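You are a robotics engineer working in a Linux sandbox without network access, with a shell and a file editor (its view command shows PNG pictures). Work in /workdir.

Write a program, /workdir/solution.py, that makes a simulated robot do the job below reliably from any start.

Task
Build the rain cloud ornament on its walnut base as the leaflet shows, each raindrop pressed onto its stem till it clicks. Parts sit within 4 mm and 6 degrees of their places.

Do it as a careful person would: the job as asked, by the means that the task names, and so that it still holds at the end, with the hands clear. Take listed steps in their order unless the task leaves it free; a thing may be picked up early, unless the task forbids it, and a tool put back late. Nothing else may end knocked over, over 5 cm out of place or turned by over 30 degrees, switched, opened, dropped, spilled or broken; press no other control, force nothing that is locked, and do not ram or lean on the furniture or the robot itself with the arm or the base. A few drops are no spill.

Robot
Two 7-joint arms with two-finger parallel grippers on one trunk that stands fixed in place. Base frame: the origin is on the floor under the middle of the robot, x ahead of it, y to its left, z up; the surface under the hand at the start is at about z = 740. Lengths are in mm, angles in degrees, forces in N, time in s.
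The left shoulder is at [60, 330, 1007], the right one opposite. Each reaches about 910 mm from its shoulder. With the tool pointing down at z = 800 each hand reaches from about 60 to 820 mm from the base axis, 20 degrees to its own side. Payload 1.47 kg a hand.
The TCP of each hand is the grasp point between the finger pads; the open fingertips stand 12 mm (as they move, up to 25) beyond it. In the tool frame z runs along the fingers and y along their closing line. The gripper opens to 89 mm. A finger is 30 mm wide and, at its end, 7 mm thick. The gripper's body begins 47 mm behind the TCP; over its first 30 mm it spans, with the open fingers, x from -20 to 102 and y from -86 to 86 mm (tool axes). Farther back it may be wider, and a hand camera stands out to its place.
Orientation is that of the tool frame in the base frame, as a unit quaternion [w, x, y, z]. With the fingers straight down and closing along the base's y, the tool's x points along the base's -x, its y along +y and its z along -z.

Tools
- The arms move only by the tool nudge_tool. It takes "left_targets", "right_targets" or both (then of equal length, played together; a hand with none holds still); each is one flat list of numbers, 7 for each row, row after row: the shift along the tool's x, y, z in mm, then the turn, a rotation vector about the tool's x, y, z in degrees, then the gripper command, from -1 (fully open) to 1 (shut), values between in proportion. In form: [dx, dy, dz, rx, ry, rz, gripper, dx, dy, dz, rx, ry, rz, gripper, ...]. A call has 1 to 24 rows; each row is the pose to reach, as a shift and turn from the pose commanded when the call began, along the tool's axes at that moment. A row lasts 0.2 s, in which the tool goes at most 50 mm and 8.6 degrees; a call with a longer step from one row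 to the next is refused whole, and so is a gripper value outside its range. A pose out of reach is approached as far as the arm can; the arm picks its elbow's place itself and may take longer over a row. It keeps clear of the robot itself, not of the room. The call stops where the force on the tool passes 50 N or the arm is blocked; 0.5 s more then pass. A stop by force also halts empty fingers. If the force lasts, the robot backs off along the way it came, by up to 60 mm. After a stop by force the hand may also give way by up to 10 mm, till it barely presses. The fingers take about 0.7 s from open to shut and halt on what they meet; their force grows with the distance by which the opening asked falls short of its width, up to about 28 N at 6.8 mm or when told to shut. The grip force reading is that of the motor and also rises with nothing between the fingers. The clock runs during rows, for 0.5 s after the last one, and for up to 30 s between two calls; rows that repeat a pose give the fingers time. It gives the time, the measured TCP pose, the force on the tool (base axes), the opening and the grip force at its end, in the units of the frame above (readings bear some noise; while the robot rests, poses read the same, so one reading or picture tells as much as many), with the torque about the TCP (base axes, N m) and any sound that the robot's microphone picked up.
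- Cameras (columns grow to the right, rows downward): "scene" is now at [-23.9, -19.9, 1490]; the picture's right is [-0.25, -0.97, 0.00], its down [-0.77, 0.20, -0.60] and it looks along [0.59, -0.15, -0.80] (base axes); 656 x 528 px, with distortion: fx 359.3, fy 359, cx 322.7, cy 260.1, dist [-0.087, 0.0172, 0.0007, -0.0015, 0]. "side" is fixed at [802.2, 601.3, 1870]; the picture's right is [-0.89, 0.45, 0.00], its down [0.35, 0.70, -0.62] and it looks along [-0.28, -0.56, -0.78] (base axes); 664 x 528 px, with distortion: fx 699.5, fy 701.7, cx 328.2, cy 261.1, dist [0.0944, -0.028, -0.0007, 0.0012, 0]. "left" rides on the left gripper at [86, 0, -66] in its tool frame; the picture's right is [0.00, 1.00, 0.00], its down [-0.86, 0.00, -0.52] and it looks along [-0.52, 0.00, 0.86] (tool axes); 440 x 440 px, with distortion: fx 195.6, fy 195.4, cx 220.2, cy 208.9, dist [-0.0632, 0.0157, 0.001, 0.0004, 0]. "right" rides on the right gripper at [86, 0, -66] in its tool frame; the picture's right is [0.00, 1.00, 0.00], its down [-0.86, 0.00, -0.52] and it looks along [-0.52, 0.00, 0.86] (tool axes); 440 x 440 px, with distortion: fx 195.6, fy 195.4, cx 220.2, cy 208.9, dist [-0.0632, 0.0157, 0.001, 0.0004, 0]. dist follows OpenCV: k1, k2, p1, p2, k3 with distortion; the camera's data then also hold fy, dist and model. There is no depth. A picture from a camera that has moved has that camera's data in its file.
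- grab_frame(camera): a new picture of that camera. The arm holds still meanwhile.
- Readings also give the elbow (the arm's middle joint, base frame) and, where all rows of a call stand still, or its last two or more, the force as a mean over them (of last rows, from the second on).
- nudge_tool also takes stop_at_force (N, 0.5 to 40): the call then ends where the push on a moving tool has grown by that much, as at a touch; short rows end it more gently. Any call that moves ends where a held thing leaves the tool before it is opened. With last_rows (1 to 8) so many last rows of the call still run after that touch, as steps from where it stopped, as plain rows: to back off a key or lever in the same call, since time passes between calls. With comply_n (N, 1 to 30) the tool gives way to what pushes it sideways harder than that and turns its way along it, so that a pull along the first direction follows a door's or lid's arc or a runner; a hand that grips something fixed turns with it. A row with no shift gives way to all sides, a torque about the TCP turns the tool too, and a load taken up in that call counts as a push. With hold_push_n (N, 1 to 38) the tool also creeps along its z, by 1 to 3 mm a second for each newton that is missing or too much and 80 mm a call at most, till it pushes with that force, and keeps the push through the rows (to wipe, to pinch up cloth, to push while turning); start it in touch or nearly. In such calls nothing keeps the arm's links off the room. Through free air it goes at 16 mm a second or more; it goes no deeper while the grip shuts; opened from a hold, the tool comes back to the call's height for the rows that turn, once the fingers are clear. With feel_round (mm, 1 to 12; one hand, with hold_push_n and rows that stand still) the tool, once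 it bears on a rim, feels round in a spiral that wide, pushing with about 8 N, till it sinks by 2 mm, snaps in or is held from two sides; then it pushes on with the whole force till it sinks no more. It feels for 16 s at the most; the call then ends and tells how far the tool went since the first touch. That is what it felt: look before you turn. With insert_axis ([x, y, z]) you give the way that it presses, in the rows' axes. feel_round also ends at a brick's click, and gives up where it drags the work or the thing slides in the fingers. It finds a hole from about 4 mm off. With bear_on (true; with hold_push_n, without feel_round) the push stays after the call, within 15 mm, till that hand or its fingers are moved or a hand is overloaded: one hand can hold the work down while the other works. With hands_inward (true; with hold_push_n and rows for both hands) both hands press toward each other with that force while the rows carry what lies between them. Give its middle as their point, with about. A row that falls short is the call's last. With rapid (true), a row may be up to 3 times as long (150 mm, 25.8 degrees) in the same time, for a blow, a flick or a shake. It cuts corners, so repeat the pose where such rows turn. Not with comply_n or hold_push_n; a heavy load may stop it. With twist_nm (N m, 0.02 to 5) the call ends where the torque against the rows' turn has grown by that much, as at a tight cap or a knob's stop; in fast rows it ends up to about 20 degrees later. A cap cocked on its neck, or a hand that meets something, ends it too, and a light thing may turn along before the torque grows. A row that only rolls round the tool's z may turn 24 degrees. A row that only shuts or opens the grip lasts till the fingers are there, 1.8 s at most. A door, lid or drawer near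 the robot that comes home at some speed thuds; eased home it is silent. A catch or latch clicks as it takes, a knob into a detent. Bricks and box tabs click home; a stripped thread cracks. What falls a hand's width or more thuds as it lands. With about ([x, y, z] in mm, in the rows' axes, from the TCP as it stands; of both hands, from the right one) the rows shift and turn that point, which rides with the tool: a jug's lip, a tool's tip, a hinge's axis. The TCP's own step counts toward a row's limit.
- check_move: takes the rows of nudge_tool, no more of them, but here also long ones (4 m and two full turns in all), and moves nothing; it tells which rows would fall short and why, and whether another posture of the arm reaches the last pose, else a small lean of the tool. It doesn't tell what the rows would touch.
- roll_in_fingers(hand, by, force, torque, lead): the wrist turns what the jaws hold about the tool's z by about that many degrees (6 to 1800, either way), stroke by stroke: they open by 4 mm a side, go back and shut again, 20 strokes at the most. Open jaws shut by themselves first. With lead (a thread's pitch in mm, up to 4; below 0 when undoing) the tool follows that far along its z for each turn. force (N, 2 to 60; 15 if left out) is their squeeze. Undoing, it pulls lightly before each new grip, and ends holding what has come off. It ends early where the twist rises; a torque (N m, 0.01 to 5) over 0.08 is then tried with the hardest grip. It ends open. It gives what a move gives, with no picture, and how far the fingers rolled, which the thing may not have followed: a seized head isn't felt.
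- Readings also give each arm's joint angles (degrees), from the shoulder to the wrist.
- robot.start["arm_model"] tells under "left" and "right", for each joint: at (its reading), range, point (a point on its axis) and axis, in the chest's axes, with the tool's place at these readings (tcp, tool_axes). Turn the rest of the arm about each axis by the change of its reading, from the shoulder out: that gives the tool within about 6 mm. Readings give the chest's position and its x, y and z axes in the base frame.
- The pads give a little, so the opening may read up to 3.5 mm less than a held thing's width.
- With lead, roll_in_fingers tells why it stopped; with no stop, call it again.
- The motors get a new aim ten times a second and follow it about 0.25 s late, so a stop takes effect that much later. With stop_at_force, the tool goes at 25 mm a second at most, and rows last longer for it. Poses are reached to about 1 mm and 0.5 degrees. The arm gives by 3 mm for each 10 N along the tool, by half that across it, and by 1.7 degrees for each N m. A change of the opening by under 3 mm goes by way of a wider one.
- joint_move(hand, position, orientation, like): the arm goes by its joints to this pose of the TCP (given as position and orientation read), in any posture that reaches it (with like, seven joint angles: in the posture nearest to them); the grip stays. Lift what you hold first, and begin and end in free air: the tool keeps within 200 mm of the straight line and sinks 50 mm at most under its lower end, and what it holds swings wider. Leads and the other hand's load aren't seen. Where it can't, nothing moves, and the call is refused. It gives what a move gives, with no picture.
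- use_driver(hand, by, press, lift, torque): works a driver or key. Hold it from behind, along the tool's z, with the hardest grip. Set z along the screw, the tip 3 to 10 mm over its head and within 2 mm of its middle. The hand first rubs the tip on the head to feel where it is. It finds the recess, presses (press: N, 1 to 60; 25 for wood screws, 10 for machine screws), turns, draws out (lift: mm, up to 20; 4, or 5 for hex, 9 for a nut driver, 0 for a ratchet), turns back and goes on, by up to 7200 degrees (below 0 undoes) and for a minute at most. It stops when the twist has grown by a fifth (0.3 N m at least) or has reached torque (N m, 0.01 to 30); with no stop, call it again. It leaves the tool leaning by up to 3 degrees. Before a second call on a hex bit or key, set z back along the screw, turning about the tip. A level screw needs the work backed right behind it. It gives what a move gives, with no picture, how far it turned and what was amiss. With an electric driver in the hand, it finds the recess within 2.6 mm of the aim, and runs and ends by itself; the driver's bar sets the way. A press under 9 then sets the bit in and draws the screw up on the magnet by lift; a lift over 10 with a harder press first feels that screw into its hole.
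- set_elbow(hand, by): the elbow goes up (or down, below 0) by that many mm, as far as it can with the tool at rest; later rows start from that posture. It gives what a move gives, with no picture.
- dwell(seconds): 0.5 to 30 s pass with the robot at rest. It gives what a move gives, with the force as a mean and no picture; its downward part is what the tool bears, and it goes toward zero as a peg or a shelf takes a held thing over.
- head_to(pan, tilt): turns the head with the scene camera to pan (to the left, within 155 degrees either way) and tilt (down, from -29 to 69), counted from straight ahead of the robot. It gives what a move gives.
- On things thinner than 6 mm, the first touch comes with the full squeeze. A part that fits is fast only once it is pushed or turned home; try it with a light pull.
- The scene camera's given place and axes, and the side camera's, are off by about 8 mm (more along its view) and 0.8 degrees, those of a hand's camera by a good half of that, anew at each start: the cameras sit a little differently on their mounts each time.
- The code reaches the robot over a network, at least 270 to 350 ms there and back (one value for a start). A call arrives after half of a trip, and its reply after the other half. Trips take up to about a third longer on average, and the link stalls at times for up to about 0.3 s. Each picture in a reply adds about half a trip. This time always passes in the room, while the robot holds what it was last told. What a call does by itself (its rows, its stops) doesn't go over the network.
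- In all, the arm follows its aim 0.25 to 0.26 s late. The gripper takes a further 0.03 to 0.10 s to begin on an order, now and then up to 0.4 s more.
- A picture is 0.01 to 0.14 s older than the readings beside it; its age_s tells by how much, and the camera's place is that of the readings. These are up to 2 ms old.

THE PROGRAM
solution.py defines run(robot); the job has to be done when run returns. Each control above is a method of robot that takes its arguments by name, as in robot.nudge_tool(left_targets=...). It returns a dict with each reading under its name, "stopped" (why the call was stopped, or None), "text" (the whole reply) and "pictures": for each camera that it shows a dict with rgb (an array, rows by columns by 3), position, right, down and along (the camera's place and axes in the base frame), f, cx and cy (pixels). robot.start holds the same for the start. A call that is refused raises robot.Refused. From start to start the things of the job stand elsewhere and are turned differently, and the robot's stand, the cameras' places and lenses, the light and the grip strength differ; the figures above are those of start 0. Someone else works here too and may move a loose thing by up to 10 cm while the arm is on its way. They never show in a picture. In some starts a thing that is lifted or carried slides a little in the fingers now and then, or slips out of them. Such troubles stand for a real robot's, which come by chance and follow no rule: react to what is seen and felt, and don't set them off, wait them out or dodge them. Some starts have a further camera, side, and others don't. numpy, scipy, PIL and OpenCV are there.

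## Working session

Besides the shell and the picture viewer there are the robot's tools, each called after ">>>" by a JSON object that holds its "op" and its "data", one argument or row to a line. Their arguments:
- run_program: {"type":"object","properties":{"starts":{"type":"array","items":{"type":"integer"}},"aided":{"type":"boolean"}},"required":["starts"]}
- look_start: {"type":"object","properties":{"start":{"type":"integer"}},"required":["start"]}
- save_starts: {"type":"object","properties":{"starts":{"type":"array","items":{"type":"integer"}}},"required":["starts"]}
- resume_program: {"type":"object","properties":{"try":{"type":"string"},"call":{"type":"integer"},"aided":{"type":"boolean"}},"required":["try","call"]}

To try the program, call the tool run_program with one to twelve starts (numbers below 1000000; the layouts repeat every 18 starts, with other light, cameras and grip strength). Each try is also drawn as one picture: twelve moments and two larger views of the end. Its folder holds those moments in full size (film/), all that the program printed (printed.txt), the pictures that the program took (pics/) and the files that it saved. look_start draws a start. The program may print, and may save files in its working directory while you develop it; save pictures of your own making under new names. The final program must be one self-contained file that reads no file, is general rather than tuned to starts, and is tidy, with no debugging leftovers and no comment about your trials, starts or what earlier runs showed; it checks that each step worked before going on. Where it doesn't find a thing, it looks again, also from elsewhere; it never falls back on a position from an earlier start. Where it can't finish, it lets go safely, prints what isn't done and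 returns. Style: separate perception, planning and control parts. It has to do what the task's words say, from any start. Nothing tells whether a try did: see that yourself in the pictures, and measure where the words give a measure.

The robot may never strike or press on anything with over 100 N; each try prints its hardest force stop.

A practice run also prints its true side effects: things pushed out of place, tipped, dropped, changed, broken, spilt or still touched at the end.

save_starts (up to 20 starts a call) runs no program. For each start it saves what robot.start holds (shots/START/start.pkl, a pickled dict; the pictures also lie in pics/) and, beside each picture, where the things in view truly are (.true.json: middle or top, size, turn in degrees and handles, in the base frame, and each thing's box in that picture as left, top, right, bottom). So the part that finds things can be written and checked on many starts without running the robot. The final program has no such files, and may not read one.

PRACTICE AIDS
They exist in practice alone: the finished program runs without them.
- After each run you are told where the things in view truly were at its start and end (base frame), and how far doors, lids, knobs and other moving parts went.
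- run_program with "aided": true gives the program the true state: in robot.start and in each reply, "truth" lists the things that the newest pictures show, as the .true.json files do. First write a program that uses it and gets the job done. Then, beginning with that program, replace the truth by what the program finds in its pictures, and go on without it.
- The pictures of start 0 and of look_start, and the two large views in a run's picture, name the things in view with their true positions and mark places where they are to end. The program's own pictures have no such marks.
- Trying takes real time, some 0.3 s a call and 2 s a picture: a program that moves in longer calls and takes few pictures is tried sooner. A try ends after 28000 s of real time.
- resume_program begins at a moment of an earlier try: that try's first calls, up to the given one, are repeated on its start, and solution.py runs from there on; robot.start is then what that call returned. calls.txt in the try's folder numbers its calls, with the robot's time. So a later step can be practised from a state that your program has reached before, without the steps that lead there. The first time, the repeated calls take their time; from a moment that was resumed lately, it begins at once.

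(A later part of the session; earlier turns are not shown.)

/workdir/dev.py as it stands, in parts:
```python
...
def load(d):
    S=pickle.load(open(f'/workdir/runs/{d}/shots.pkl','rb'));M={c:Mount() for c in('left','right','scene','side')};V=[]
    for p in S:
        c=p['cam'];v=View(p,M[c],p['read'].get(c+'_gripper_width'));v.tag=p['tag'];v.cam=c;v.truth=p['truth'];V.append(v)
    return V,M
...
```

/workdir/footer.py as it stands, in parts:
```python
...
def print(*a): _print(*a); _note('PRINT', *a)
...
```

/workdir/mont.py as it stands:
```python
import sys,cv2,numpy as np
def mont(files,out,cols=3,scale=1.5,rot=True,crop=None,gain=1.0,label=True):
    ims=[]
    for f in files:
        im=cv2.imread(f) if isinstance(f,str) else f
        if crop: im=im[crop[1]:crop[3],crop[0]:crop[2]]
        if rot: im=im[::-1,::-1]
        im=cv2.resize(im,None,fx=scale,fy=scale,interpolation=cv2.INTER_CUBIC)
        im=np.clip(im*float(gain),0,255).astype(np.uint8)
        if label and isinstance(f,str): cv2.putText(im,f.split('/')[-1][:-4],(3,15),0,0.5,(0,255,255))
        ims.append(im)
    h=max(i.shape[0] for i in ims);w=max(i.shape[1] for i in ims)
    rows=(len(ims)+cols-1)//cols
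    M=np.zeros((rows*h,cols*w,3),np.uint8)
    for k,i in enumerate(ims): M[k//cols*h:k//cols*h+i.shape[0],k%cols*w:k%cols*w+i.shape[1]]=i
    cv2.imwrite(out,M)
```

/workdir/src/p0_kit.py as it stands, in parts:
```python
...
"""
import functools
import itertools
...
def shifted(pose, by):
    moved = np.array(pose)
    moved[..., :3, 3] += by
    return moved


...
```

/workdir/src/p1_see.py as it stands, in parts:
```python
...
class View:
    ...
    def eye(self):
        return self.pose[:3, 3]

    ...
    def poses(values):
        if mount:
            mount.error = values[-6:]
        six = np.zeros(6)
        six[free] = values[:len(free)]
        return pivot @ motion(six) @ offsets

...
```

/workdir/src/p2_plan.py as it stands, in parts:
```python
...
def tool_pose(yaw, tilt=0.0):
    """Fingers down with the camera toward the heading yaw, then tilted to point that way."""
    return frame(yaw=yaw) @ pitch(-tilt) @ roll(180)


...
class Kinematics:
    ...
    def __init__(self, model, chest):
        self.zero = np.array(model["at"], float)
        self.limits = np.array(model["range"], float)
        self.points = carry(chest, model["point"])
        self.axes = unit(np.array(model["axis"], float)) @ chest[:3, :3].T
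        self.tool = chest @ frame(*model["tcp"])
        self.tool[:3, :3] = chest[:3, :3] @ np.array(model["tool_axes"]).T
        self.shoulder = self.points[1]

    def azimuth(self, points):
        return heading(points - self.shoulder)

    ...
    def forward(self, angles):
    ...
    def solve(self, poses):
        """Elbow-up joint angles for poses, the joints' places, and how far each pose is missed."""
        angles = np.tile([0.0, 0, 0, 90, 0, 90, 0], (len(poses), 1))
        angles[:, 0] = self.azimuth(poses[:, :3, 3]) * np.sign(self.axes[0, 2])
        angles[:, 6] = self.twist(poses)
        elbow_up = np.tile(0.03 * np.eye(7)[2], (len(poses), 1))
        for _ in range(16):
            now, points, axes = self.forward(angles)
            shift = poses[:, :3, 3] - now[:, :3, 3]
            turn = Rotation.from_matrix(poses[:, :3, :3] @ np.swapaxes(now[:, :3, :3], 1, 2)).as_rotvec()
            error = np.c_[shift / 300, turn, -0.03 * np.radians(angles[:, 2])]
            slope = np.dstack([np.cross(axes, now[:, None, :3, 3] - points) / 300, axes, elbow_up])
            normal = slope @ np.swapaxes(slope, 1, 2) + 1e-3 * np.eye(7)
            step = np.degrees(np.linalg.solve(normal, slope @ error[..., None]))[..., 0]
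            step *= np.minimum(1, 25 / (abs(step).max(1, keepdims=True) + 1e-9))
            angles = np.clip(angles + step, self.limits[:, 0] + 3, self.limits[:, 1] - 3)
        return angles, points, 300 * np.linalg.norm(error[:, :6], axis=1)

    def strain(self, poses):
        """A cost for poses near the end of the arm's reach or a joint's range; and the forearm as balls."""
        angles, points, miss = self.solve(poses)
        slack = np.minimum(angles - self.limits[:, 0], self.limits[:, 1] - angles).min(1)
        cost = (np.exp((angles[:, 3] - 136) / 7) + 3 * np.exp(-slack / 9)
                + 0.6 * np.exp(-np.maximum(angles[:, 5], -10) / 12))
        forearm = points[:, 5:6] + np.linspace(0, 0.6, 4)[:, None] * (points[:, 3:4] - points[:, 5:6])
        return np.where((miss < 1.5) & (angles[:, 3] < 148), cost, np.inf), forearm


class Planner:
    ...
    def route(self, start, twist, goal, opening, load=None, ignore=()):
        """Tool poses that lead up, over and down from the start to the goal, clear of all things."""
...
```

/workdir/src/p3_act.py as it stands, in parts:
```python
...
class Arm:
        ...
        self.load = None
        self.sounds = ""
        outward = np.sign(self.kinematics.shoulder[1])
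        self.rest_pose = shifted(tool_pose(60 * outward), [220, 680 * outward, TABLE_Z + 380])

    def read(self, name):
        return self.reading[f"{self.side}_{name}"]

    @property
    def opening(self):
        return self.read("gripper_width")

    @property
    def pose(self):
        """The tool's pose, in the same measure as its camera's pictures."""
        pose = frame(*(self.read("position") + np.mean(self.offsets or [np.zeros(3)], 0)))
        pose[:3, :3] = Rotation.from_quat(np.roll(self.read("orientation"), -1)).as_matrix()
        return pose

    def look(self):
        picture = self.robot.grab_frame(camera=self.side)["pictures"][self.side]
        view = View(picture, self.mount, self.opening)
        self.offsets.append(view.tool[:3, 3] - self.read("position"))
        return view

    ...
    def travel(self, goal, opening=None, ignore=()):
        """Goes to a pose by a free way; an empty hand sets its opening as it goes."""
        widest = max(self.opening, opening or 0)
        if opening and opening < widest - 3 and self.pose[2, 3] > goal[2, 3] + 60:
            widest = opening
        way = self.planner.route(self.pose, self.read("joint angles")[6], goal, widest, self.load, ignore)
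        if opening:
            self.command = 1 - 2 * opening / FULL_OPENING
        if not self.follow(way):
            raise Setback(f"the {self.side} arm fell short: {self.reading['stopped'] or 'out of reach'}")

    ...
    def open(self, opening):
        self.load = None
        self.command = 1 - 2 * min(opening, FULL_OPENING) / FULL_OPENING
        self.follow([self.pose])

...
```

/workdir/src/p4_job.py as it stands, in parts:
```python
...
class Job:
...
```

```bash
# The leaflet's steps: each part, and where it goes along the base, to the right as seen from the front.
STEPS = ([("short stem", x) for x in (-72, 0, 72)] + [("long stem", x) for x in (-36, 36)]
         + [("raindrop", x) for x in (0, -72, 72, -36, 36)] + [("post", x) for x in (-110, 110)]
         + [("white cloud", 0), ("sun", SLOT_X), ("gray cloud", -SLOT_X)])
TRIES = 8
SURE = 0.55


class Job:
    def __init__(self, robot):
        self.robot = robot
        self.room = Room()
        self.arms = [Arm(robot, side, self.room) for side in ("left", "right")]
        self.helper, self.builder = self.arms
        self.base = None
        self.built = {}

    def use(self, arm):
        """Gives the table to one arm."""
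        for other in self.arms:
            if other is not arm:
                other.rest()
        return arm

    def nearest_arm(self, point):
        return min(self.arms, key=lambda arm: np.linalg.norm(point - arm.kinematics.shoulder))

    # ---- Looking around -----------------------------------------------------

    def survey(self):
        """Finds everything on the table, and how each hand's camera sits."""
        room = self.room
        views = self.overlook()
        room.things += spot("leaflet", views, room.table, count=2)
        views = self.find_base(views)
        own = [view for view in views if view.mount is self.builder.mount]
        for kind in CONTENTS:
            self.find_fixture(kind, own)
        self.find_front(own)
        rack = room.of("rack")[0]
        other = [view for view in views if view.mount is self.helper.mount]
        other += self.circle(self.use(self.helper), rack.middle, (90, 0, -90, -150))
        fit(room.of("base", "rack", "post"), other, FIXED, room.things, WIDE_SEARCH, mount=self.helper.mount)
        views = own + other
        for leaflet in room.of("leaflet"):
            fit([leaflet], views, ON_TABLE, room.things, WIDE_SEARCH)
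        room.discover("white cloud", views, 1)
        room.discover("raindrop", views, 5)
        room.clutter = Clutter(views, room.things, room.table)

    def overlook(self):
        """First views from high above the table."""
        views = []
        for arm in self.arms:
            arm.rise(max(TABLE_Z + 360 - arm.pose[2, 3], 0), step=42.0)
        for arm, stations in zip(self.arms, (((450, 150, -20), (430, 380, 10)), ((500, -450, -10), (450, -130, 10)))):
            for x, y, yaw in stations:
                arm.unwind(shifted(tool_pose(yaw, 15), [x, y, TABLE_Z + 370]))
                views.append(arm.look())
            if arm is self.arms[0]:
                arm.rest()
        return views

    def circle(self, arm, point, turns, distance=300.0):
        """Views of a point from several sides, counted from the arm's own heading."""
        turns = sorted(wrap(np.array(turns, float)), reverse=arm.read("joint angles")[6] > 0)
        return [view for turn in turns for view in arm.look_at(point, arm.kinematics.azimuth(point) + turn, distance)]

    def sweep(self, around):
        """More and more views of the table, beginning near a point."""
        points = lattice([340, 660], [-750, -450, -150, 150], [self.room.table])
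        for point in sorted(points, key=lambda p: np.linalg.norm(p - around)):
            arm = self.builder if self.builder.load or not self.room.clutter else self.nearest_arm(point)
            yield self.circle(self.use(arm), point, (-35, 35), 380.0)

    def find_base(self, views):
        """Finds the base, and with it the table's height and how the builder's camera sits."""
        for more in itertools.chain([[]], self.sweep(self.builder.pose[:3, 3])):
            views = views + more
            for base in spot("base", views, self.room.table, self.room.things):
                self.builder = self.nearest_arm(base.middle)
                self.helper = next(arm for arm in self.arms if arm is not self.builder)
                turn = heading(base.pose[:3, 0]) - self.builder.kinematics.azimuth(base.middle)
                views += self.circle(self.use(self.builder), base.middle, turn + np.arange(4) * 90, 315.0)
                own = [view for view in views if view.mount is self.builder.mount]
                fit([base], own, (30, 30, 3, 0, 0, 10), (), WIDE_SEARCH, mount=self.builder.mount)
                if self.room.belief(base, own) > 0.78:
                    self.base, self.room.table = base, base.pose[2, 3]
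                    self.room.things.append(base)
                    return views
                self.builder.mount.error = np.zeros(6)
        raise Setback("the base is not to be seen")

    def find_fixture(self, kind, views):
        for more in itertools.chain([[]], self.sweep(self.base.middle)):
            views += more
            if self.room.discover_fixture(kind, views):
                return
        raise Setback(f"the {kind} is not to be seen")

    def find_front(self, views):
        """Turns the base's frame so that its brass plate is at the front."""
        for turn in (None, 90, -90, 60, -60, 120, -120):
            if turn:
                face = carry(self.base.pose, [0, 48 * np.sign(turn), 13])
                views = views + self.builder.look_at(face, heading(self.base.pose[:3, 0]) + turn, 260.0)
            side = plate_side(self.base, views, self.room.things)
            if side:
                self.base.pose = self.base.pose @ frame(yaw=90 + 90 * side)
                return
        raise Setback("the base's plate is not to be seen")

    def search(self, kind, around):
        """Looks for a loose part: near a point first, then all over the table."""
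        around = np.r_[around[:2], self.room.table]
        views = self.circle(self.use(self.nearest_arm(around)), around, (-50, 50), 340.0)
        for views in itertools.chain([views], self.sweep(around)):
            for guess in self.room.guesses(kind, views):
                arm = self.use(self.nearest_arm(guess.middle))
                close = self.circle(arm, guess.middle, (-80, 0, 80), 190.0 + LENGTH[kind] / 2)
                if self.room.discover(kind, close, 1, fallen=True):
                    return
        raise Setback(f"no loose {kind} is to be seen")

    def track_base(self, view):
        """Brings the base's pose up to date; tells whether it still stood where it was."""
        before = self.base.pose
        if self.room.track(self.base, [view]):
            return np.linalg.norm(difference(before, self.base.pose)) < 3
        for views in itertools.chain([self.circle(self.builder, self.base.middle, (-60, 60), 380.0)],
                                     self.sweep(self.base.middle)):
            if self.room.relocate(self.base, views):
                return False
        raise Setback("the base is not to be seen")

    # ---- Building -----------------------------------------------------------

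    def build(self):
        for step in STEPS:
            for attempt in range(TRIES):
                try:
                    self.fit_part(step, daring=0.4 * attempt)
                    break
                except (Setback, self.robot.Refused) as setback:
                    print(f"{describe(step)}: {setback}")
                    self.recover()
            else:
                raise Setback(f"{describe(step)} failed {TRIES} times")

    def fit_part(self, step, daring):
        """Takes a part of the step's kind and puts it into its seat."""
        if not self.builder.load:
            self.take(self.builder, *self.choose(step, daring))
        self.seat(self.builder, step, daring)

    def goal(self, step):
        """The pose that a step's part is to have, and the thing that it sits in or on."""
        kind, x = step
        if kind in BASE_HOLES:
            return self.base.pose @ frame(x, 0, BASE_HEIGHT - HOLE_DEPTH), self.base
        if kind == "raindrop":
            stem = self.built.get(("short stem", x)) or self.built["long stem", x]
            return stem.pose @ frame(z=LENGTH[stem.kind] - SEAT_DEPTH[kind]), stem
        if kind == "white cloud":
            return self.base.pose @ frame(z=BASE_HEIGHT - HOLE_DEPTH + LENGTH["post"] - SEAT_DEPTH[kind]), self.base
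        cloud = self.built["white cloud", 0]
        return cloud.pose @ frame(x, 0, SLOT_FLOOR), cloud

    def choose(self, step, daring):
        """The handiest loose part for a step, with its grasp; a part out of reach is fetched first."""
        kind, arm = step[0], self.builder
        for _ in range(3):
            if not self.loose(kind):
                self.search(kind, self.room.last_seen.get(kind, self.base.middle))
            options = [(part, arm.planner.grasp(part, *self.goal(step), arm.pose, daring)) for part in self.loose(kind)]
            part, grasp = min(options, key=lambda option: option[1].cost if option[1] else np.inf)
            if grasp and grasp.cost < 3 or not self.fetch(part, grasp.cost - 1.5 if grasp else np.inf, daring):
                break
        if not grasp:
            self.room.forget(part)
            raise Setback(f"no hand can get at the {kind}")
        return part, grasp

    def loose(self, kind):
        return [part for part in self.room.of(kind) if part not in self.built.values()]

    def fetch(self, part, budget, daring):
        """Sets a part down where the builder gets at it well, if a hand can do so at less than that cost."""
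        place = free_place(self.room, [arm.kinematics.shoulder for arm in self.arms])
        if part.kind == "raindrop":
            goals = [place]
        else:
            goals = [place @ frame(yaw=yaw) @ part.shape.resting(part.pose) for yaw in range(0, 360, 60)]
        if part.support:
            return False
        options = [(arm.planner.grasp(part, goal, None, arm.pose, daring), arm, goal)
                   for arm in self.arms for goal in goals]
        options = [option for option in options if option[0] and option[0].cost < budget]
        if options:
            grasp, arm, goal = min(options, key=lambda option: option[0].cost)
            self.take(arm, part, grasp)
            self.set_down(arm, goal)
        return bool(options)

    def take(self, arm, part, grasp):
        """Looks at the part from just above it, grips it and lifts it clear."""
        self.use(arm).travel(raised(grasp.pick, grasp.rise + 10), grasp.opening)
        before = part.pose
        if not self.room.track(part.support or part, [arm.look()]) and not part.support:
            self.room.forget(part)
            raise Setback(f"the {part.kind} is no longer where it was")
        pick = part.pose @ np.linalg.inv(before) @ grasp.pick
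        arm.close_in(pick, [0, 0, 15], (14, 6, 0), tolerance=0.8)
        if arm.pose[2, 3] > pick[2, 3] + 3:
            raise Setback(f"the fingers met something on the way to the {part.kind}")
        arm.shut()
        if abs(arm.opening - grasp.width) > 3:
            self.room.forget(part)
            raise Setback(f"the fingers missed the {part.kind}")
        off = difference(arm.pose, pick) * [1, 0, 1, 0, 1, 0]
        arm.load = Load(part, motion(off) @ grasp.grip, grasp.width)
        self.room.forget(part)
        arm.look()
        if not arm.rise(grasp.rise, step=10.0):
            raise Setback(f"the {part.kind} didn't come free")

    def set_down(self, arm, goal):
        """Puts the held part on the table."""
        part, grip, width = arm.load
        arm.travel(raised(arm.planner.placing(arm.load, goal, None, arm.pose), HOVER))
        arm.lower(HOVER + 8, force=3.0)
        part.put(arm.pose @ grip)
        arm.open(width + 14)
        self.room.things.append(part)
        arm.rise(50)

    def seat(self, arm, step, daring):
        """Brings the held part over its seat, pushes it home, lets go and checks that it sits."""
        part, depth = arm.load.part, SEAT_DEPTH[step[0]]
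        for _ in range(3):
            goal, support = self.goal(step)
            place = np.linalg.inv(goal) @ arm.planner.placing(arm.load, goal, support, arm.pose, daring)
            arm.travel(raised(goal @ place, depth + HOVER))
            view = arm.look()
            if self.track_base(view):
                break
        goal, support = self.goal(step)
        place = goal @ place
        foot = arm.load.grip[:3, 3]
        arm.close_in(place, foot, depth + np.array([11, 7, 3]))
        arm.sounds = ""
        for search in (2.5, 5.0, None):
            arm.lower(arm.pose[2, 3] - place[2, 3] + 3)
            if arm.pose[2, 3] - place[2, 3] < 2 or not search:
                break
            arm.press(8, search)
        if arm.pose[2, 3] - place[2, 3] > 2:
            raise Setback(f"the {part.kind} didn't go in")
        if part.kind == "raindrop" and "snap" not in arm.sounds:
            arm.lower(8, force=20)
            if "snap" not in arm.sounds:
                raise Setback("the raindrop didn't click")
        arm.open(arm.load.width + 9)
        part.put(goal, support)
        self.room.things.append(part)
        self.built[step] = part
        arm.rise(45)
        arm.look()

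    def recover(self):
        """After a setback, gets both hands into free air, and notes a part that is lost."""
        for arm in self.arms:
            if np.linalg.norm(difference(arm.pose, arm.rest_pose)) < 20:
                continue
            try:
                arm.wait(1.5)
            except Slipped:
                self.room.last_seen[arm.load.part.kind] = arm.pose[:3, 3]
                arm.load = None
            if not arm.load:
                arm.open(max(arm.opening + 8, 20))
            arm.rise(35)

    def finish(self):
        """Lets go safely, takes both hands away, and says what isn't done."""
        for arm in self.arms:
            try:
                if arm.load:
                    self.set_down(arm, free_place(self.room, [arm.kinematics.shoulder]))
                arm.rest()
            except (Setback, self.robot.Refused) as setback:
                print(f"Clearing the {arm.side} hand: {setback}")
        missing = [describe(step) for step in STEPS if step not in self.built]
        print("Not done: " + "; ".join(missing) if missing else "The ornament is built.")


def describe(step):
    return f"{step[0]} at {step[1]:+.0f} mm"


def run(robot):
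    job = Job(robot)
    try:
        job.survey()
        job.build()
    except (Setback, robot.Refused) as setback:
        print(f"Giving up: {setback}")
    job.finish()
E
python - <<'E'
s=open('/workdir/src/p1_see.py').read()
a=s.index('def plate_evidence');b=s.index('class Clutter')
s=s[:a]+'''def plate_side(base, views, hiders=()):
    """On which long face the brass plate is: -1 or 1 along the base's y, or 0 if that doesn't show."""
    others = [t for t in hiders if t is not base]
    votes = []
    for side, view in itertools.product((-1, 1), views):
        plate = lattice(np.linspace(-32, 32, 17), [side * 48.0], [10, 13, 16])
        facing = side * unit(local(base.pose, view.eye) - plate.mean(0))[1]
        if facing > 0.33 and view.shows(carry(base.pose, plate), others).mean() > 0.7:
            brass, walnut = (colouring(base, [view], others, plate, kind) for kind in ("plate", "base"))
            votes.append(side * (int(brass > 0.5) - int(walnut > 0.6 and brass < 0.15)))
    return np.sign(sum(votes)) if abs(sum(votes)) == np.abs(votes).sum() else 0


'''+s[b:s.index('class Room')]+'''# ---- The picture of the whole table -----------------------------------------

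LEAST_COLOUR = {"white cloud": 0.15, "gray cloud": 0.25, "short stem": 0.25, "long stem": 0.25}
# Known things that need not be blanked out while looking for a kind, as it can't be taken for them.
UNLIKE = {"raindrop": ("base", "rack", "holder", "white cloud", "short stem", "long stem", "post"),
          "post": ("base",), "sun": ("base", "rack", "holder"), "white cloud": ("base", "rack", "holder"),
          "gray cloud": ("base",), "short stem": ("base",), "long stem": ("base",)}


def stances(kind):
    """The ways in which a loose part comes to rest."""
    turns = {"raindrop": [frame(), pitch(106)], "white cloud": [frame(), roll(90)]}
    return [SHAPES[kind].resting(turn) for turn in turns.get(kind, [pitch(90) if SHAPES[kind].round else roll(90)])]


class Room:
    """What is known of the things on the table."""

    def __init__(self):
        self.table = TABLE_Z
        self.things = []
        self.clutter = None
        self.last_seen = {}

    def of(self, *kinds):
        return [thing for thing in self.things if thing.kind in kinds]

    def forget(self, thing):
        self.last_seen[thing.kind] = thing.middle
        self.things.remove(thing)

    def belief(self, thing, views):
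        """How well the views bear out that the thing is where it is thought to be (0 to 1)."""
        edges = agreement([thing], views, self.things)
        return edges * min(1.0, 0.2 + colouring(thing, views, self.things) / LEAST_COLOUR.get(thing.kind, 0.5))

    def candidates(self, kind, views, stance=np.eye(4), level=None, count=3):
        """Things of a kind that the views may show besides the known ones, each with its belief."""
        known = [t for t in self.things if t.kind not in UNLIKE.get(kind, ())]
        found = []
        for thing in spot(kind, views, level or self.table, known, stance, count):
            near = sorted((v for v in views if v.shows(carry(thing.pose, thing.shape.core), self.things).mean() > 0.3),
                          key=lambda view: np.linalg.norm(view.eye - thing.middle))[:5]
            if near:
                small = np.ptp(thing.shape.corners, axis=0).max() < 90
                snap(thing, near, 8 if small else 18, 25 if small else 6, self.things)
                fit([thing], near, ON_TABLE, self.things)
                found.append((self.belief(thing, near) * min(1.0, 0.6 + 0.2 * len(near)), thing))
        return found

    def guesses(self, kind, views, least=0.3, count=2, fallen=True):
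        """The likeliest new parts of a kind that the views show, standing or, if fallen, also lying."""
        found = [pair for stance in stances(kind)[:None if fallen else 1]
                 for pair in self.candidates(kind, views, stance, count=count + 2)]
        kept = []
        for belief, thing in sorted(found, key=lambda pair: -pair[0]):
            if belief > least and all(t.distance(thing.middle) > 1 for t in self.things + kept):
                kept.append(thing)
        return kept[:count]

    def discover(self, kind, views, count, fallen=False):
        """Adds up to so many parts of a kind that the views surely show; tells whether there were any."""
        found = self.guesses(kind, views, 0.6, count, fallen)
        self.things += found
        return bool(found)

    def discover_fixture(self, kind, views):
        """Adds the rack or the holder, known by the coloured parts in it; tells whether it showed."""
        options = []
        for (belief, fixture), yaw in itertools.product(self.candidates(kind, views, count=4), (0, 180)):
            parts = [Thing(name, fixture.pose @ frame(yaw=yaw) @ frame(*place), fixture)
                     for name, place in CONTENTS[kind]]
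            filled = np.mean([colouring(part, views, [fixture]) for part in parts if part.kind in ("post", "sun")])
            options.append((belief * filled, [fixture] + parts))
        belief, things = max(options, key=lambda pair: pair[0], default=(0, []))
        if belief > 0.4:
            self.things += things
        return belief > 0.4

    def track(self, thing, views):
        """Refines the pose of a thing that has hardly moved; tells whether the views show it there."""
        before = thing.pose
        freedom = (3, 3, 0, 0, 0, 0 if thing.shape.round and thing.upright else 2)
        for reaches in ((3, 2, 1.3), (10, 6, 3, 2, 1.3)):
            fit([thing], views, freedom, self.things, reaches)
            if self.belief(thing, views) > 0.5:
                return True
            thing.pose = before
        return False

    def relocate(self, base, views):
        """Finds the base again, with all that is on it, after it was shifted."""
        elsewhere = Room()
        elsewhere.table = self.table
        elsewhere.things = self.of("leaflet", "rack", "holder")
        for belief, found in elsewhere.candidates("base", views, count=1):
            if belief > 0.55:
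                base.pose = found.pose @ frame(yaw=0 if found.pose[:3, 0] @ base.pose[:3, 0] > 0 else 180)
                return True
        return False
'''
open('/workdir/src/p1_see.py','w').write(s)
E
cat > footer.py <<'E'


# ---- DEV FOOTER ----
import pickle, time, traceback
np.set_printoptions(suppress=True, linewidth=200, precision=1)
class _Rec:
    def __init__(s, r):
        s._r = r; s.start = r.start; s.Refused = r.Refused; s.log = []; s.notes = []; s.t = 0; s.truth = None
    def __getattr__(s, n):
        def f(**k):
            try: r = getattr(s._r, n)(**k)
            except s.Refused as e:
                s.log.append((n, k, str(e))); raise
            d = {a: b for a, b in r.items() if a != 'text' and (a != 'pictures' or n == 'grab_frame')}
            if 'pictures' in d: d['pictures'] = {c: dict(p) for c, p in d['pictures'].items()}
            s.log.append((n, k, d)); s.t = r.get('time_s', s.t)
            if n == 'grab_frame': s.truth = r.get('truth')
            if r.get('stopped') and 'as much as' not in r['stopped']: _note('STOP', r['stopped'][:60])
            if r.get('heard'): _note('HEARD', r['heard'])
            return r
        return f
_R = None
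def _note(*a): _R.notes.append(f'{len(_R.log)} t{_R.t:.0f} ' + ' '.join(map(str, a)))
_NAME = {'walnut base': 'base', 'brass post': 'post', 'small gray cloud': 'gray cloud'}
def _true(kind, mid):
    c = [t for t in _R.truth or [] if _NAME.get(t['name'], t['name']) == kind]
    return min(c, key=lambda t: np.linalg.norm(t['centre'] - mid)) if c else None
def _wrap(cls, name, after=None, before=None):
    f = getattr(cls, name)
    def g(s, *a, **k):
        if before: before(s, *a, **k)
        r = f(s, *a, **k)
        if after: after(s, r, *a, **k)
        return r
    setattr(cls, name, g)
def _tl(p): return f'{p[:3,3].round()} yaw{wrap(tool_yaw(p)):.0f} tilt{np.degrees(np.arcsin(p[2,0])):.0f}'
def _look(s, v):
    if s.load:
        t = Thing(s.load.part.kind, s.pose @ s.load.grip); u = _true(t.kind, t.middle)
        _R.log[-1][2]['load'] = (t.kind, s.load.grip)
        if u: _note('held', t.kind, 'true-est(tool)', (u['centre'] - t.middle) @ s.pose[:3, :3], 'tilt', u['tilt'], 'w', s.opening, s.read('grip_force'))
    _R.log[-1][2]['extra'] = (s.opening, s.mount.error.copy(), [(t.kind, t.pose) for t in s.planner.room.things])
_wrap(Arm, 'look', _look)
_wrap(Job, 'take', before=lambda s, arm, part, g: _note('TAKE', arm.side[0], part.kind, _tl(g.pick), f'cost{g.cost:.1f}'))
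_wrap(Job, 'seat', after=lambda s, r, arm, step, *a: _note('SEATED', step, _tl(arm.pose), np.int32(arm.read('joint angles'))))
_wrap(Arm, 'close_in', lambda s, r, goal, point, *a, **k: _note('close_in', carry(s.pose, point) - carry(goal, point), np.int32(s.read('joint angles'))))
_wrap(Arm, 'lower', lambda s, r, *a, **k: _note('lower', np.round(a, 1), r, s.pose[:3, 3], s.read('contact_force')))
_wrap(Arm, 'press', lambda s, r, *a, **k: _note('PRESS', a, s.pose[:3, 3], s.read('contact_force')))
def _tb(s, t, *a, **k): s._b = t.pose
def _ta(s, r, t, views, *a, **k):
    u = _true(t.kind, t.middle)
    _note('track', t.kind, r, f'{s.belief(t, views):.2f}', difference(s._b, t.pose)[[0, 1, 5]], 'true-est', u and (u['centre'] - t.middle))
_wrap(Room, 'track', _ta, _tb)
_wrap(Job, 'survey', lambda s, r: _note('SURVEY', [a.mount.error for a in s.arms], [(t.kind, *np.int32(t.pose[:2, 3]).tolist(), int(heading(t.pose[:3, 0]))) for t in s.room.things if not t.support]))
_wrap(Job, 'search', before=lambda s, *a: _note('SEARCH', *a), after=lambda s, r, *a: _note('FOUND', s.room.things[-1].middle, s.room.things[-1].pose[:3, 2].round(2).tolist(), _true(a[0], s.room.things[-1].middle)))
_print = print
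def print(*a): _print(*a); _note('PRINT', *a)
_run = run
#EXTRA
def run(robot):
    global _R
    _R = _Rec(robot)
    try: _run(_R)
    except Exception:
        print(traceback.format_exc()[-900:])
    finally:
        _print('t', _R.t, 'cpu', round(time.process_time()))
        if not getattr(robot, 'replay', False):
            open('notes.txt', 'w').write('\n'.join(_R.notes) + '\n')
            pickle.dump(({k: v for k, v in robot.start.items() if k not in ('pictures', 'text')}, _R.log), open('log.pkl', 'wb'))
E
cat > mk.sh <<'E'
#!/bin/sh
# mk.sh [extra.py] : dev build; mk.sh final : clean build
cd /workdir
if [ "$1" = final ]; then cat src/p*.py > solution.py; else cat src/p*.py footer.py $1 > solution.py; fi
python -c "import ast;ast.parse(open('solution.py').read())"; wc -l solution.py
E
chmod +x mk.sh; ./mk.sh
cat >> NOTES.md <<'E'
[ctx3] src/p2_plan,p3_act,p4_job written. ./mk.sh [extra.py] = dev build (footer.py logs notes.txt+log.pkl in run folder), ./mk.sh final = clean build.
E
cat > t6.py <<'E'
from dev import *
for s in eval(sys.argv[1]):
    S=pickle.load(open(f'shots/{s}/start.pkl','rb'))
    class Rb: start=S;Refused=KeyError
    J=Job(Rb);V,M=load(f'007_start{s}');R=J.room;R.things=start_truth(s);J.base=R.of('base')[0]
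    R.things+=spot('leaflet',[v for v in V if v.tag in('survey','scene')],740,count=2)
    for t in R.things:
        if t.kind in BASE_HOLES: t.put(t.pose,R.of('rack')[0])
        if t.kind in('sun','gray cloud'): t.put(t.pose,R.of('holder')[0])
    a=J.builder;P=a.planner;now=a.rest_pose;t0=time.time();out=[]
    tl=lambda p:f'{wrap(tool_yaw(p)):.0f}/{np.degrees(np.arcsin(p[2,0])):.0f}'
    for st in STEPS:
        goal,sup=J.goal(st)
        o=[(p,P.grasp(p,goal,sup,now)) for p in J.loose(st[0])];p,g=min(o,key=lambda o:o[1].cost if o[1] else 99)
        if not g or g.cost>3:
            h=J.helper.planner.grasp(p,frame(400,0,740),None,now);out.append(f'{st[0][:2]} HELP {g and round(g.cost,1)} {h and round(h.cost,1)}')
        else:
          try:
            w1=P.route(now,a.kinematics.twist(now),raised(g.pick,g.rise+10),g.opening);L=Load(p,g.grip,g.width)
            pl=P.placing(L,goal,sup,g.pick);now=raised(g.pick,g.rise);w2=P.route(now,a.kinematics.twist(now),raised(pl,SEAT_DEPTH[st[0]]+HOVER),g.width,L);now=raised(pl,45)
            out.append(f'{st[0][:2]} {g.cost:.1f} {tl(g.pick)}>{tl(pl)} {len(w1)},{len(w2)}')
          except Setback as e: out.append(f'{st[0][:2]} {e}')
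        p.put(goal,sup);J.built[st]=p
    print(s,f'{time.time()-t0:.0f}s',*out,sep='|')
E
python t6.py 0,5,10
```

```text
dict_keys(['stopped', 'text', 'time_s', 'left_position', 'left_orientation', 'left_contact_force', 'left_moment', 'left_gripper_width', 'left_grip_force', 'left_joint angles', 'left_elbow', 'right_position', 'right_orientation', 'right_contact_force', 'right_moment', 'right_gripper_width', 'right_grip_force', 'right_joint angles', 'right_elbow', 'chest position', 'chest axes', 'head pan, tilt', 'pictures', 'arm_model'])
at [-64.09, -37.85, 46.74, 120.46, 26.57, 87.84, 154.8]
range [[-175.0, 175.0], [-116.0, 118.0], [-175.0, 175.0], [-3.0, 181.0], [-175.0, 175.0], [-95.0, 178.0], [-175.0, 175.0]]
point [[60.0, -330.0, 0.0], [60.0, -330.0, 0.0], [-18.6, -168.3, 231.3], [28.2, -177.1, 253.4], [355.1, -292.5, 309.8], [355.1, -292.5, 309.8], [423.9, -324.8, 212.8]]
axis [[0.0, 0.0, 1.0], [0.8995, 0.4369, 0.0], [-0.2681, 0.552, 0.7896], [0.3653, 0.8166, -0.4469], [0.9043, -0.4251, -0.0377], [0.4254, 0.905, 0.0], [0.0, 0.0, -1.0]]
slides [False, False, False, False, False, False, False]
tcp [423.9, -324.8, 63.0]
tool_axes [[-1.0, -0.0004, 0.0], [-0.0004, 1.0, 0.0], [0.0, 0.0, -1.0]]
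[[ 377.1   28.4  990.8]
 [ 352.9 -362.8  989.3]] [[ 562.7  580.8 1093.8]
 [ 553.9 -217.8 1093.9]]
1657 solution.pyTraceback (most recent call last):
  File "/workdir/t6.py", line 1, in <module>
    from dev import *
  File "/workdir/dev.py", line 2, in <module>
    exec(''.join(open(f).read() for f in sorted(glob.glob('/workdir/src/p*.py'))))
    ~~~~^^^^^^^^^^^^^^^^^^^^^^^^^^^^^^^^^^^^^^^^^^^^^^^^^^^^^^^^^^^^^^^^^^^^^^^^^^
  File "<string>", line 836, in <module>
NameError: name 'collections' is not defined. Did you forget to import 'collections'?
```

```bash
cd /workdir && sed -i 's/^import functools/import collections\nimport functools/' src/p0_kit.py && ./mk.sh && python t6.py 0,5,10,1
```

```text
1658 solution.py
0|8s|sh 2.0 0/0>-18/0 28,14|sh 1.9 120/-30>27/-30 29,19|sh HELP 3.3 1.0|lo 1.3 120/-15>12/-15 23,25|lo HELP 3.9 0.7|ra 1.2 -6/-30>12/-30 11,13|ra 0.8 50/-8>12/-8 18,18|ra 2.4 94/-30>27/-30 18,18|ra 0.9 46/-22>12/-23 14,12|ra 1.1 7/-30>12/-30 11,13|po 0.2 30/0>12/0 16,12|po HELP 3.6 0.2|wh 1.9 -86/-15>12/-15 21,23|su 2.0 -90/-22>12/-23 23,24|gr 2.2 -90/-7>12/-8 27,25
5|8s|sh 2.1 135/-45>30/-45 38,24|sh 2.5 0/-7>15/-8 14,13|sh 1.4 30/15>-60/15 13,22|lo 1.6 120/-15>30/-15 35,23|lo 1.2 120/7>105/7 21,14|ra 1.1 22/-22>-15/-22 19,14|ra 1.6 -2/-22>0/-22 9,11|ra 1.1 13/-15>-15/-15 13,12|ra HELP 4.8 0.6|ra HELP None 0.8|po 0.6 -60/-30>30/-30 16,22|po 0.3 30/7>0/7 14,13|wh 0.3 -87/-7>-15/-8 19,19|su 0.3 -90/-7>-15/-7 20,21|gr 0.7 -90/-7>-15/-7 22,23
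10|8s|sh 2.2 120/-30>19/-30 36,20|sh 3.0 120/-22>4/-22 21,23|sh HELP 3.4 1.0|lo 2.4 120/-22>4/-22 26,24|lo HELP 3.5 0.7|ra 2.3 -10/-38>-71/-37 12,17|ra 2.0 106/-38>79/-37 32,9|ra HELP 5.7 1.9|ra HELP None 1.7|ra HELP 6.7 1.5|po 0.7 120/-45>49/-45 18,16|po 1.6 60/15>64/15 15,24|wh 0.7 -89/-22>-86/-22 29,15|su 0.3 -90/-7>-86/-7 14,15|gr 1.4 -90/-15>-86/-15 15,17
1|8s|sh 1.4 0/0>-15/0 27,14|sh 1.1 -30/15>-75/15 14,16|sh 1.3 30/15>-75/15 24,25|lo 0.8 90/0>90/0 33,16|lo 0.8 -60/8>-75/7 30,16|ra 0.8 44/0>90/-0 23,15|ra 0.7 115/0>90/-0 13,12|ra 1.0 37/-15>-90/-15 14,25|ra 1.0 80/0>90/0 39,22|ra 1.3 40/-38>75/-38 16,12|po 0.2 75/0>75/0 14,10|po 0.2 90/7>60/7 11,21|wh 0.5 94/-30>90/-30 14,12|su 0.3 -90/-7>-90/-7 36,16|gr 2.1 -90/-7>90/-7 15,37
```

```bash
cd /workdir && cat > t7.py <<'E'
from dev import *
for s in (0,1,5):
    S=pickle.load(open(f'shots/{s}/start.pkl','rb'))
    class Rb: start=S;Refused=KeyError
    J=Job(Rb);K=J.builder.kinematics
    P=np.array([shifted(tool_pose(y,t),p) for y,t,p in [(0,0,[420,-240,810]),(90,0,[420,-240,810]),(12,-30,[420,-240,810]),(30,15,[598,90,810]),(180,-15,[598,90,810]),(-90,0,[765,-400,835])]])
    q,pt,m=K.solve(P);print(np.c_[q,m,K.strain(P)[0]].round(1))
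    print(K.forward(np.zeros((1,7)))[2][0].round(2).tolist())
E
python t7.py
```

```text
[[ 14.   -1.9   0.  148.8   0.   33.1  14.    0.    inf]
 [ 14.1  -1.9  -0.1 148.8  -0.   33.1 -76.    0.    inf]
 [ 13.5  18.7  -0.  119.9   0.8  71.4   1.1   0.    0.1]
 [ 38.5  41.7  -0.1  88.5  -3.7  35.   11.2   0.    0. ]
 [ 60.1  47.  -26.3  83.9  13.2  41.7 172.  223.    inf]
 [ -5.6  61.   -0.3  45.3   0.3  73.8  84.2   0.    0. ]]
[[0.0, 0.0, 1.0], [-0.0, 1.0, 0.0], [-0.0, 0.0, 1.0], [-0.0, 1.0, -0.0], [-0.0, 0.0, 1.0], [-0.0, 1.0, -0.0], [-0.0, 0.0, 1.0]]
[[ 14.   -1.8   0.  148.8   0.   33.1  14.    0.    inf]
 [ 14.1  -1.8  -0.1 148.8  -0.   33.1 -76.    0.    inf]
 [ 13.5  18.8  -0.  119.9   0.8  71.3   1.1   0.    0.1]
 [ 38.4  41.7  -0.1  88.5  -3.7  35.   11.2   0.    0. ]
 [ 60.1  47.1 -26.3  83.8  13.2  41.7 172.  222.9   inf]
 [ -5.6  61.   -0.3  45.2   0.3  73.8  84.2   0.    0. ]]
[[0.0, 0.0, 1.0], [-0.0, 1.0, 0.0], [-0.0, -0.0, 1.0], [-0.0, 1.0, -0.0], [0.0, 0.0, 1.0], [-0.0, 1.0, -0.0], [-0.0, 0.0, 1.0]]
[[ 14.   -1.8   0.  148.7   0.   33.1  14.    0.    inf]
 [ 14.1  -1.8  -0.1 148.7  -0.   33.1 -76.    0.    inf]
 [ 13.6  18.8  -0.  119.8   0.8  71.4   1.1   0.    0.1]
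 [ 38.4  41.7  -0.1  88.4  -3.7  35.1  11.2   0.    0. ]
 [ 60.   47.1 -26.3  83.7  13.2  41.7 172.  223.    inf]
 [ -5.6  61.2  -0.3  44.9   0.3  73.9  84.2   0.    0. ]]
[[0.0, 0.0, 1.0], [-0.0, 1.0, 0.0], [-0.0, -0.0, 1.0], [-0.0, 1.0, 0.0], [-0.0, -0.0, 1.0], [-0.0, 1.0, 0.0], [0.0, -0.0, 1.0]]
```

```bash
cd /workdir && python - <<'E'
s=open('src/p2_plan.py').read()
s=s.replace('''        self.shoulder = self.points[1]
''','''        self.shoulder = self.points[1]
        self.length = np.linalg.norm(np.diff(self.points[[1, 3, 5]], axis=0), axis=1).sum()
        self.sense = np.sign(self.axes[0, 2])
''')
s=s.replace('''self.azimuth(poses[:, :3, 3]) * np.sign(self.axes[0, 2])
        angles[:, 6] = self.twist(poses)
        elbow_up = np.tile(0.03 * np.eye(7)[2], (len(poses), 1))''','''self.sense * self.azimuth(poses[:, :3, 3])
        angles[:, 6] = -self.sense * self.twist(poses)
        elbow_up = np.tile(0.03 * np.eye(7)[:, [2, 4]], (len(poses), 1, 1))''').replace("np.radians(angles[:, 2])]","np.radians(angles[:, [2, 4]])]")
s=s.replace('''        cost = (np.exp((angles[:, 3] - 136) / 7) + 3 * np.exp(-slack / 9)
                + 0.6 * np.exp(-np.maximum(angles[:, 5], -10) / 12))
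''','''        stretch = np.linalg.norm(points[:, 5] - self.shoulder, axis=1) / self.length
        bend = 2 * np.degrees(np.arccos(np.minimum(stretch, 1)))
        cost = np.exp((20 - bend) / 7) + 3 * np.exp(-slack / 9) + 0.4 * np.exp(-np.maximum(angles[:, 5], -5) / 12)
''').replace("(angles[:, 3] < 148)","(bend > 9)")
open('src/p2_plan.py','w').write(s)
s=open('src/p3_act.py').read()
s=s.replace('''    def look(self):''','''    @property
    def twist(self):
        return -self.kinematics.sense * self.read("joint angles")[6]

    def look(self):''').replace('self.planner.route(self.pose, self.read("joint angles")[6],','self.planner.route(self.pose, self.twist,')
open('src/p3_act.py','w').write(s)
s=open('src/p4_job.py').read()
s=s.replace('arm.read("joint angles")[6] > 0','arm.twist > 0')
open('src/p4_job.py','w').write(s)
E
python t7.py | head -6;  python t6.py 0,5,10,1
```

```text
[[  14.    -1.9   -0.   148.8    0.    33.1   14.     0.     0.1]
 [  14.    -1.9   -0.   148.8    0.    33.1  -76.     0.     0.1]
 [  13.3   18.7    0.2  119.9    0.8   71.4    1.1    0.     0. ]
 [  39.9   41.7   -1.9   88.6   -1.7   35.    10.     0.     0. ]
 [  45.8   43.9   -7.3   84.    -7.2   41.2 -134.     0.1    0. ]
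 [  -5.7   61.     0.    45.3    0.    73.8   84.3    0.     0.7]]
0|11s|sh 1.4 150/-15>117/-15 40,16|sh 1.3 0/0>-18/0 23,15|sh 1.3 30/15>-108/15 16,28|lo 0.9 -90/0>-93/0 18,16|lo 0.9 60/7>102/8 29,16|ra 0.7 49/0>12/0 16,16|ra 0.6 50/0>12/-0 18,18|ra 0.8 9/-7>12/-8 10,14|ra 0.6 16/0>12/-0 14,11|ra 0.7 7/-7>12/-8 11,13|po 0.2 30/7>12/8 16,12|po 0.5 15/23>-108/22 14,26|wh 0.4 94/-7>12/-8 35,20|su 0.4 90/0>12/0 20,21|gr 0.5 90/0>12/0 22,22
5|10s|sh 1.4 150/-15>90/-15 40,18|sh 1.2 0/0>-15/0 20,13|sh 1.1 30/15>-45/15 16,20|lo 0.9 -90/0>-105/0 15,15|lo 0.8 60/7>75/7 31,14|ra 0.7 22/0>-15/0 15,14|ra 0.7 -2/0>-15/0 11,11|ra 0.7 -17/0>-15/-0 13,12|ra 2.8 -98/-30>-15/-30 25,19|ra HELP None 1.0|po 0.3 -15/7>-45/7 14,16|po 0.3 30/15>0/15 16,15|wh 0.2 -87/0>-15/0 19,19|su 0.2 -90/0>-15/0 20,21|gr 0.4 -90/0>-15/0 22,23
10|10s|sh 1.4 150/-15>64/-15 40,18|sh 1.3 0/7>-116/7 16,25|sh 1.2 30/15>94/15 28,17|lo 1.2 60/7>94/7 20,17|lo 1.1 135/-15>94/-15 16,20|ra 0.7 136/0>94/-0 17,17|ra 0.7 110/0>94/-0 14,6|ra 0.9 34/7>94/7 15,18|ra 1.9 68/30>94/30 23,20|ra HELP None 4.1|po 0.3 150/-15>109/-15 18,15|po 0.4 60/22>64/22 15,23|wh 0.2 91/0>94/0 13,15|su 0.2 90/0>94/0 16,15|gr 0.6 90/22>94/22 15,17
1|11s|sh 1.3 0/7>-15/7 21,14|sh 1.0 -30/15>-60/15 14,15|sh 1.1 30/15>45/15 22,16|lo 0.8 90/0>90/0 18,16|lo 0.7 -60/8>-90/7 30,17|ra 0.7 -53/0>-90/0 15,16|ra 0.6 -65/0>-90/-0 13,12|ra 0.8 44/0>90/-0 26,15|ra 0.8 55/-7>90/-7 13,13|ra 1.2 5/7>-90/7 30,22|po 0.2 -75/0>-75/0 13,10|po 0.3 0/15>-45/15 16,21|wh 0.4 -86/22>-90/22 13,12|su 0.2 -90/0>-90/0 17,16|gr 0.5 -90/0>-90/0 15,19
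```

```bash
cd /workdir && ./mk.sh
```

```text
1665 solution.py
```

>>> {"op": "run_program", "data": {
  "starts": [0,5],
  "aided": true
}}

```text
start 0: the program ran to its end; ended at 1088 s after 462 calls; force stops 0; side effects: rc post1 on the floor; picture: runs/008_start0/film.png
truly, at the start (base frame, mm): walnut base middle [422.0, -240.0, 753.0], turned -168.0 degrees; brass post middle [642.0, 110.0, 832.0], turned -90.0 degrees; brass post middle [642.0, -10.0, 832.0], turned -90.0 degrees; short stem middle [598.0, 90.0, 775.0], turned -90.0 degrees; long stem middle [642.0, 70.0, 795.0], turned -90.0 degrees; short stem middle [598.0, 50.0, 775.0], turned -90.0 degrees; long stem middle [642.0, 30.0, 795.0], turned -90.0 degrees; short stem middle [598.0, 10.0, 775.0], turned -90.0 degrees; white cloud middle [707.0, -408.0, 793.0], turned -86.0 degrees; small gray cloud middle [540.0, -410.0, 779.0], turned -90.0 degrees; sun middle [540.0, -500.0, 790.0], turned -90.0 degrees; raindrop middle [605.0, -239.0, 758.0], turned -68.0 degrees; raindrop middle [466.0, 200.0, 758.0], turned -175.0 degrees; raindrop middle [630.0, -181.0, 758.0], turned 31.0 degrees; raindrop middle [494.0, 98.0, 758.0], turned -146.0 degrees; raindrop middle [503.0, -86.0, 758.0], turned 9.0 degrees
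truly, at the end (base frame, mm): walnut base middle [423.0, -240.0, 753.0], turned -167.0 degrees; brass post middle [270.0, -329.0, 5.0], turned -161.0 degrees; brass post middle [530.0, -214.0, 835.0], turned -108.0 degrees; short stem middle [352.0, -256.0, 778.0], turned 139.0 degrees; long stem middle [458.0, -231.0, 798.0], turned -133.0 degrees; short stem middle [493.0, -223.0, 778.0], turned -112.0 degrees; long stem middle [390.0, -247.0, 798.0], turned -111.0 degrees; short stem middle [423.0, -240.0, 778.0], turned 146.0 degrees; white cloud middle [328.0, -195.0, 773.0], turned 43.0 degrees; small gray cloud middle [513.0, -141.0, 745.0], turned 135.0 degrees; sun middle [361.0, -255.0, 849.0], turned -168.0 degrees; raindrop middle [349.0, -257.0, 817.0], turned -64.0 degrees; raindrop middle [458.0, -231.0, 857.0], turned 125.0 degrees; raindrop middle [493.0, -223.0, 817.0], turned 32.0 degrees; raindrop middle [393.0, -247.0, 857.0], turned 135.0 degrees; raindrop middle [423.0, -240.0, 817.0], turned 21.0 degrees
post at +110 mm: the post didn't go in
post at +110 mm: the post didn't go in
post at +110 mm: the post didn't go in
post at +110 mm: the post didn't go in
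post at +110 mm: the post didn't go in
post at +110 mm: the post didn't go in
post at +110 mm: the post didn't go in
The ornament is built.
t 1088.3 cpu 28

start 5: the program ran to its end; ended at 813 s after 421 calls; force stops 0; side effects: none; picture: runs/008_start5/film.png
truly, at the start (base frame, mm): walnut base middle [450.0, -180.0, 753.0], turned -15.0 degrees; brass post middle [642.0, 110.0, 832.0], turned -90.0 degrees; brass post middle [642.0, -10.0, 832.0], turned -90.0 degrees; short stem middle [598.0, 90.0, 775.0], turned -90.0 degrees; long stem middle [642.0, 70.0, 795.0], turned -90.0 degrees; short stem middle [598.0, 50.0, 775.0], turned -90.0 degrees; long stem middle [642.0, 30.0, 795.0], turned -90.0 degrees; short stem middle [598.0, 10.0, 775.0], turned -90.0 degrees; white cloud middle [642.0, -451.0, 793.0], turned -87.0 degrees; small gray cloud middle [540.0, -410.0, 779.0], turned -90.0 degrees; sun middle [540.0, -500.0, 790.0], turned -90.0 degrees; raindrop middle [796.0, 67.0, 758.0], turned 179.0 degrees; raindrop middle [710.0, 101.0, 758.0], turned -68.0 degrees; raindrop middle [384.0, 33.0, 758.0], turned -38.0 degrees; raindrop middle [471.0, -348.0, 758.0], turned -62.0 degrees; raindrop middle [447.0, -56.0, 758.0], turned -167.0 degrees
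truly, at the end (base frame, mm): walnut base middle [450.0, -180.0, 753.0], turned -15.0 degrees; brass post middle [557.0, -208.0, 835.0], turned -120.0 degrees; brass post middle [344.0, -152.0, 835.0], turned 5.0 degrees; short stem middle [381.0, -162.0, 778.0], turned -150.0 degrees; long stem middle [485.0, -189.0, 798.0], turned -73.0 degrees; short stem middle [450.0, -180.0, 778.0], turned -105.0 degrees; long stem middle [415.0, -171.0, 798.0], turned -105.0 degrees; short stem middle [520.0, -198.0, 778.0], turned -165.0 degrees; white cloud middle [451.0, -180.0, 956.0], turned 165.0 degrees; small gray cloud middle [392.0, -165.0, 1002.0], turned -15.0 degrees; sun middle [509.0, -195.0, 1013.0], turned -15.0 degrees; raindrop middle [485.0, -189.0, 857.0], turned 45.0 degrees; raindrop middle [415.0, -171.0, 857.0], turned -40.0 degrees; raindrop middle [450.0, -180.0, 817.0], turned -66.0 degrees; raindrop middle [520.0, -198.0, 817.0], turned -61.0 degrees; raindrop middle [381.0, -162.0, 817.0], turned 177.0 degrees
raindrop at +36 mm: the left arm fell short: out of reach
post at -110 mm: the post didn't go in
post at -110 mm: the post didn't go in
The ornament is built.
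t 812.9 cpu 32
```

```bash
cd /workdir; head -n 14 runs/008_start0/notes.txt | cut -c1-170; echo ...; grep -n "TAKE r post" runs/008_start0/notes.txt; sed -n '/TAKE r post/,$p' runs/008_start0/notes.txt | head -n 44 | cut -c1-150; grep -c PRESS runs/008_start*/notes.txt
```

```text
...head: cannot open 'runs/008_start0/notes.txt' for reading: No such file or directory
grep: runs/008_start0/notes.txt: No such file or directory
sed: can't read runs/008_start0/notes.txt: No such file or directory
grep: runs/008_start*/notes.txt: No such file or directory
```

```bash
cd /workdir && ls -la runs/008_start0 runs/007_start0; ls runs/008_start0/pics | wc -l; head -3 runs/008_start0/calls.txt | cut -c1-300; du -sh runs; df -h . | tail -1
```

```text
runs/007_start0:
total 20864
drwxr-xr-x  4 agent agent     4096 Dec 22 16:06 .
drwxr-xr-x 21 agent agent     4096 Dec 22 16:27 ..
-rw-r--r--  1 agent agent     2106 Jan  1  1970 calls.txt
drwxr-xr-x  2 agent agent     4096 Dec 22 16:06 film
-rw-r--r--  1 agent agent  1021410 Jan  1  1970 film.png
-rw-r--r--  1 agent agent   301767 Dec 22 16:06 log.pkl
drwxr-xr-x  2 agent agent     4096 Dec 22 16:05 pics
-rw-r--r--  1 agent agent      142 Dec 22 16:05 printed.txt
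-rw-r--r--  1 agent agent 19998553 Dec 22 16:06 shots.pkl
-rw-r--r--  1 agent agent     9549 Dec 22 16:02 solution.py

runs/008_start0:
total 1144
drwxr-xr-x  4 agent agent    4096 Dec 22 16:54 .
drwxr-xr-x 21 agent agent    4096 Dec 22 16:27 ..
-rw-r--r--  1 agent agent   10486 Jan  1  1970 calls.txt
drwxr-xr-x  2 agent agent    4096 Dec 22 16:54 film
-rw-r--r--  1 agent agent 1046542 Jan  1  1970 film.png
drwxr-xr-x  2 agent agent   12288 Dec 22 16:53 pics
-rw-r--r--  1 agent agent     312 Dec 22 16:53 printed.txt
-rw-r--r--  1 agent agent   80467 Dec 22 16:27 solution.py
182
1 1.5 s nudge_tool
2 2.8 s nudge_tool
3 7.0 s joint_move
568M	runs
/dev/vda        252G  2.0G   80G   3% /
```

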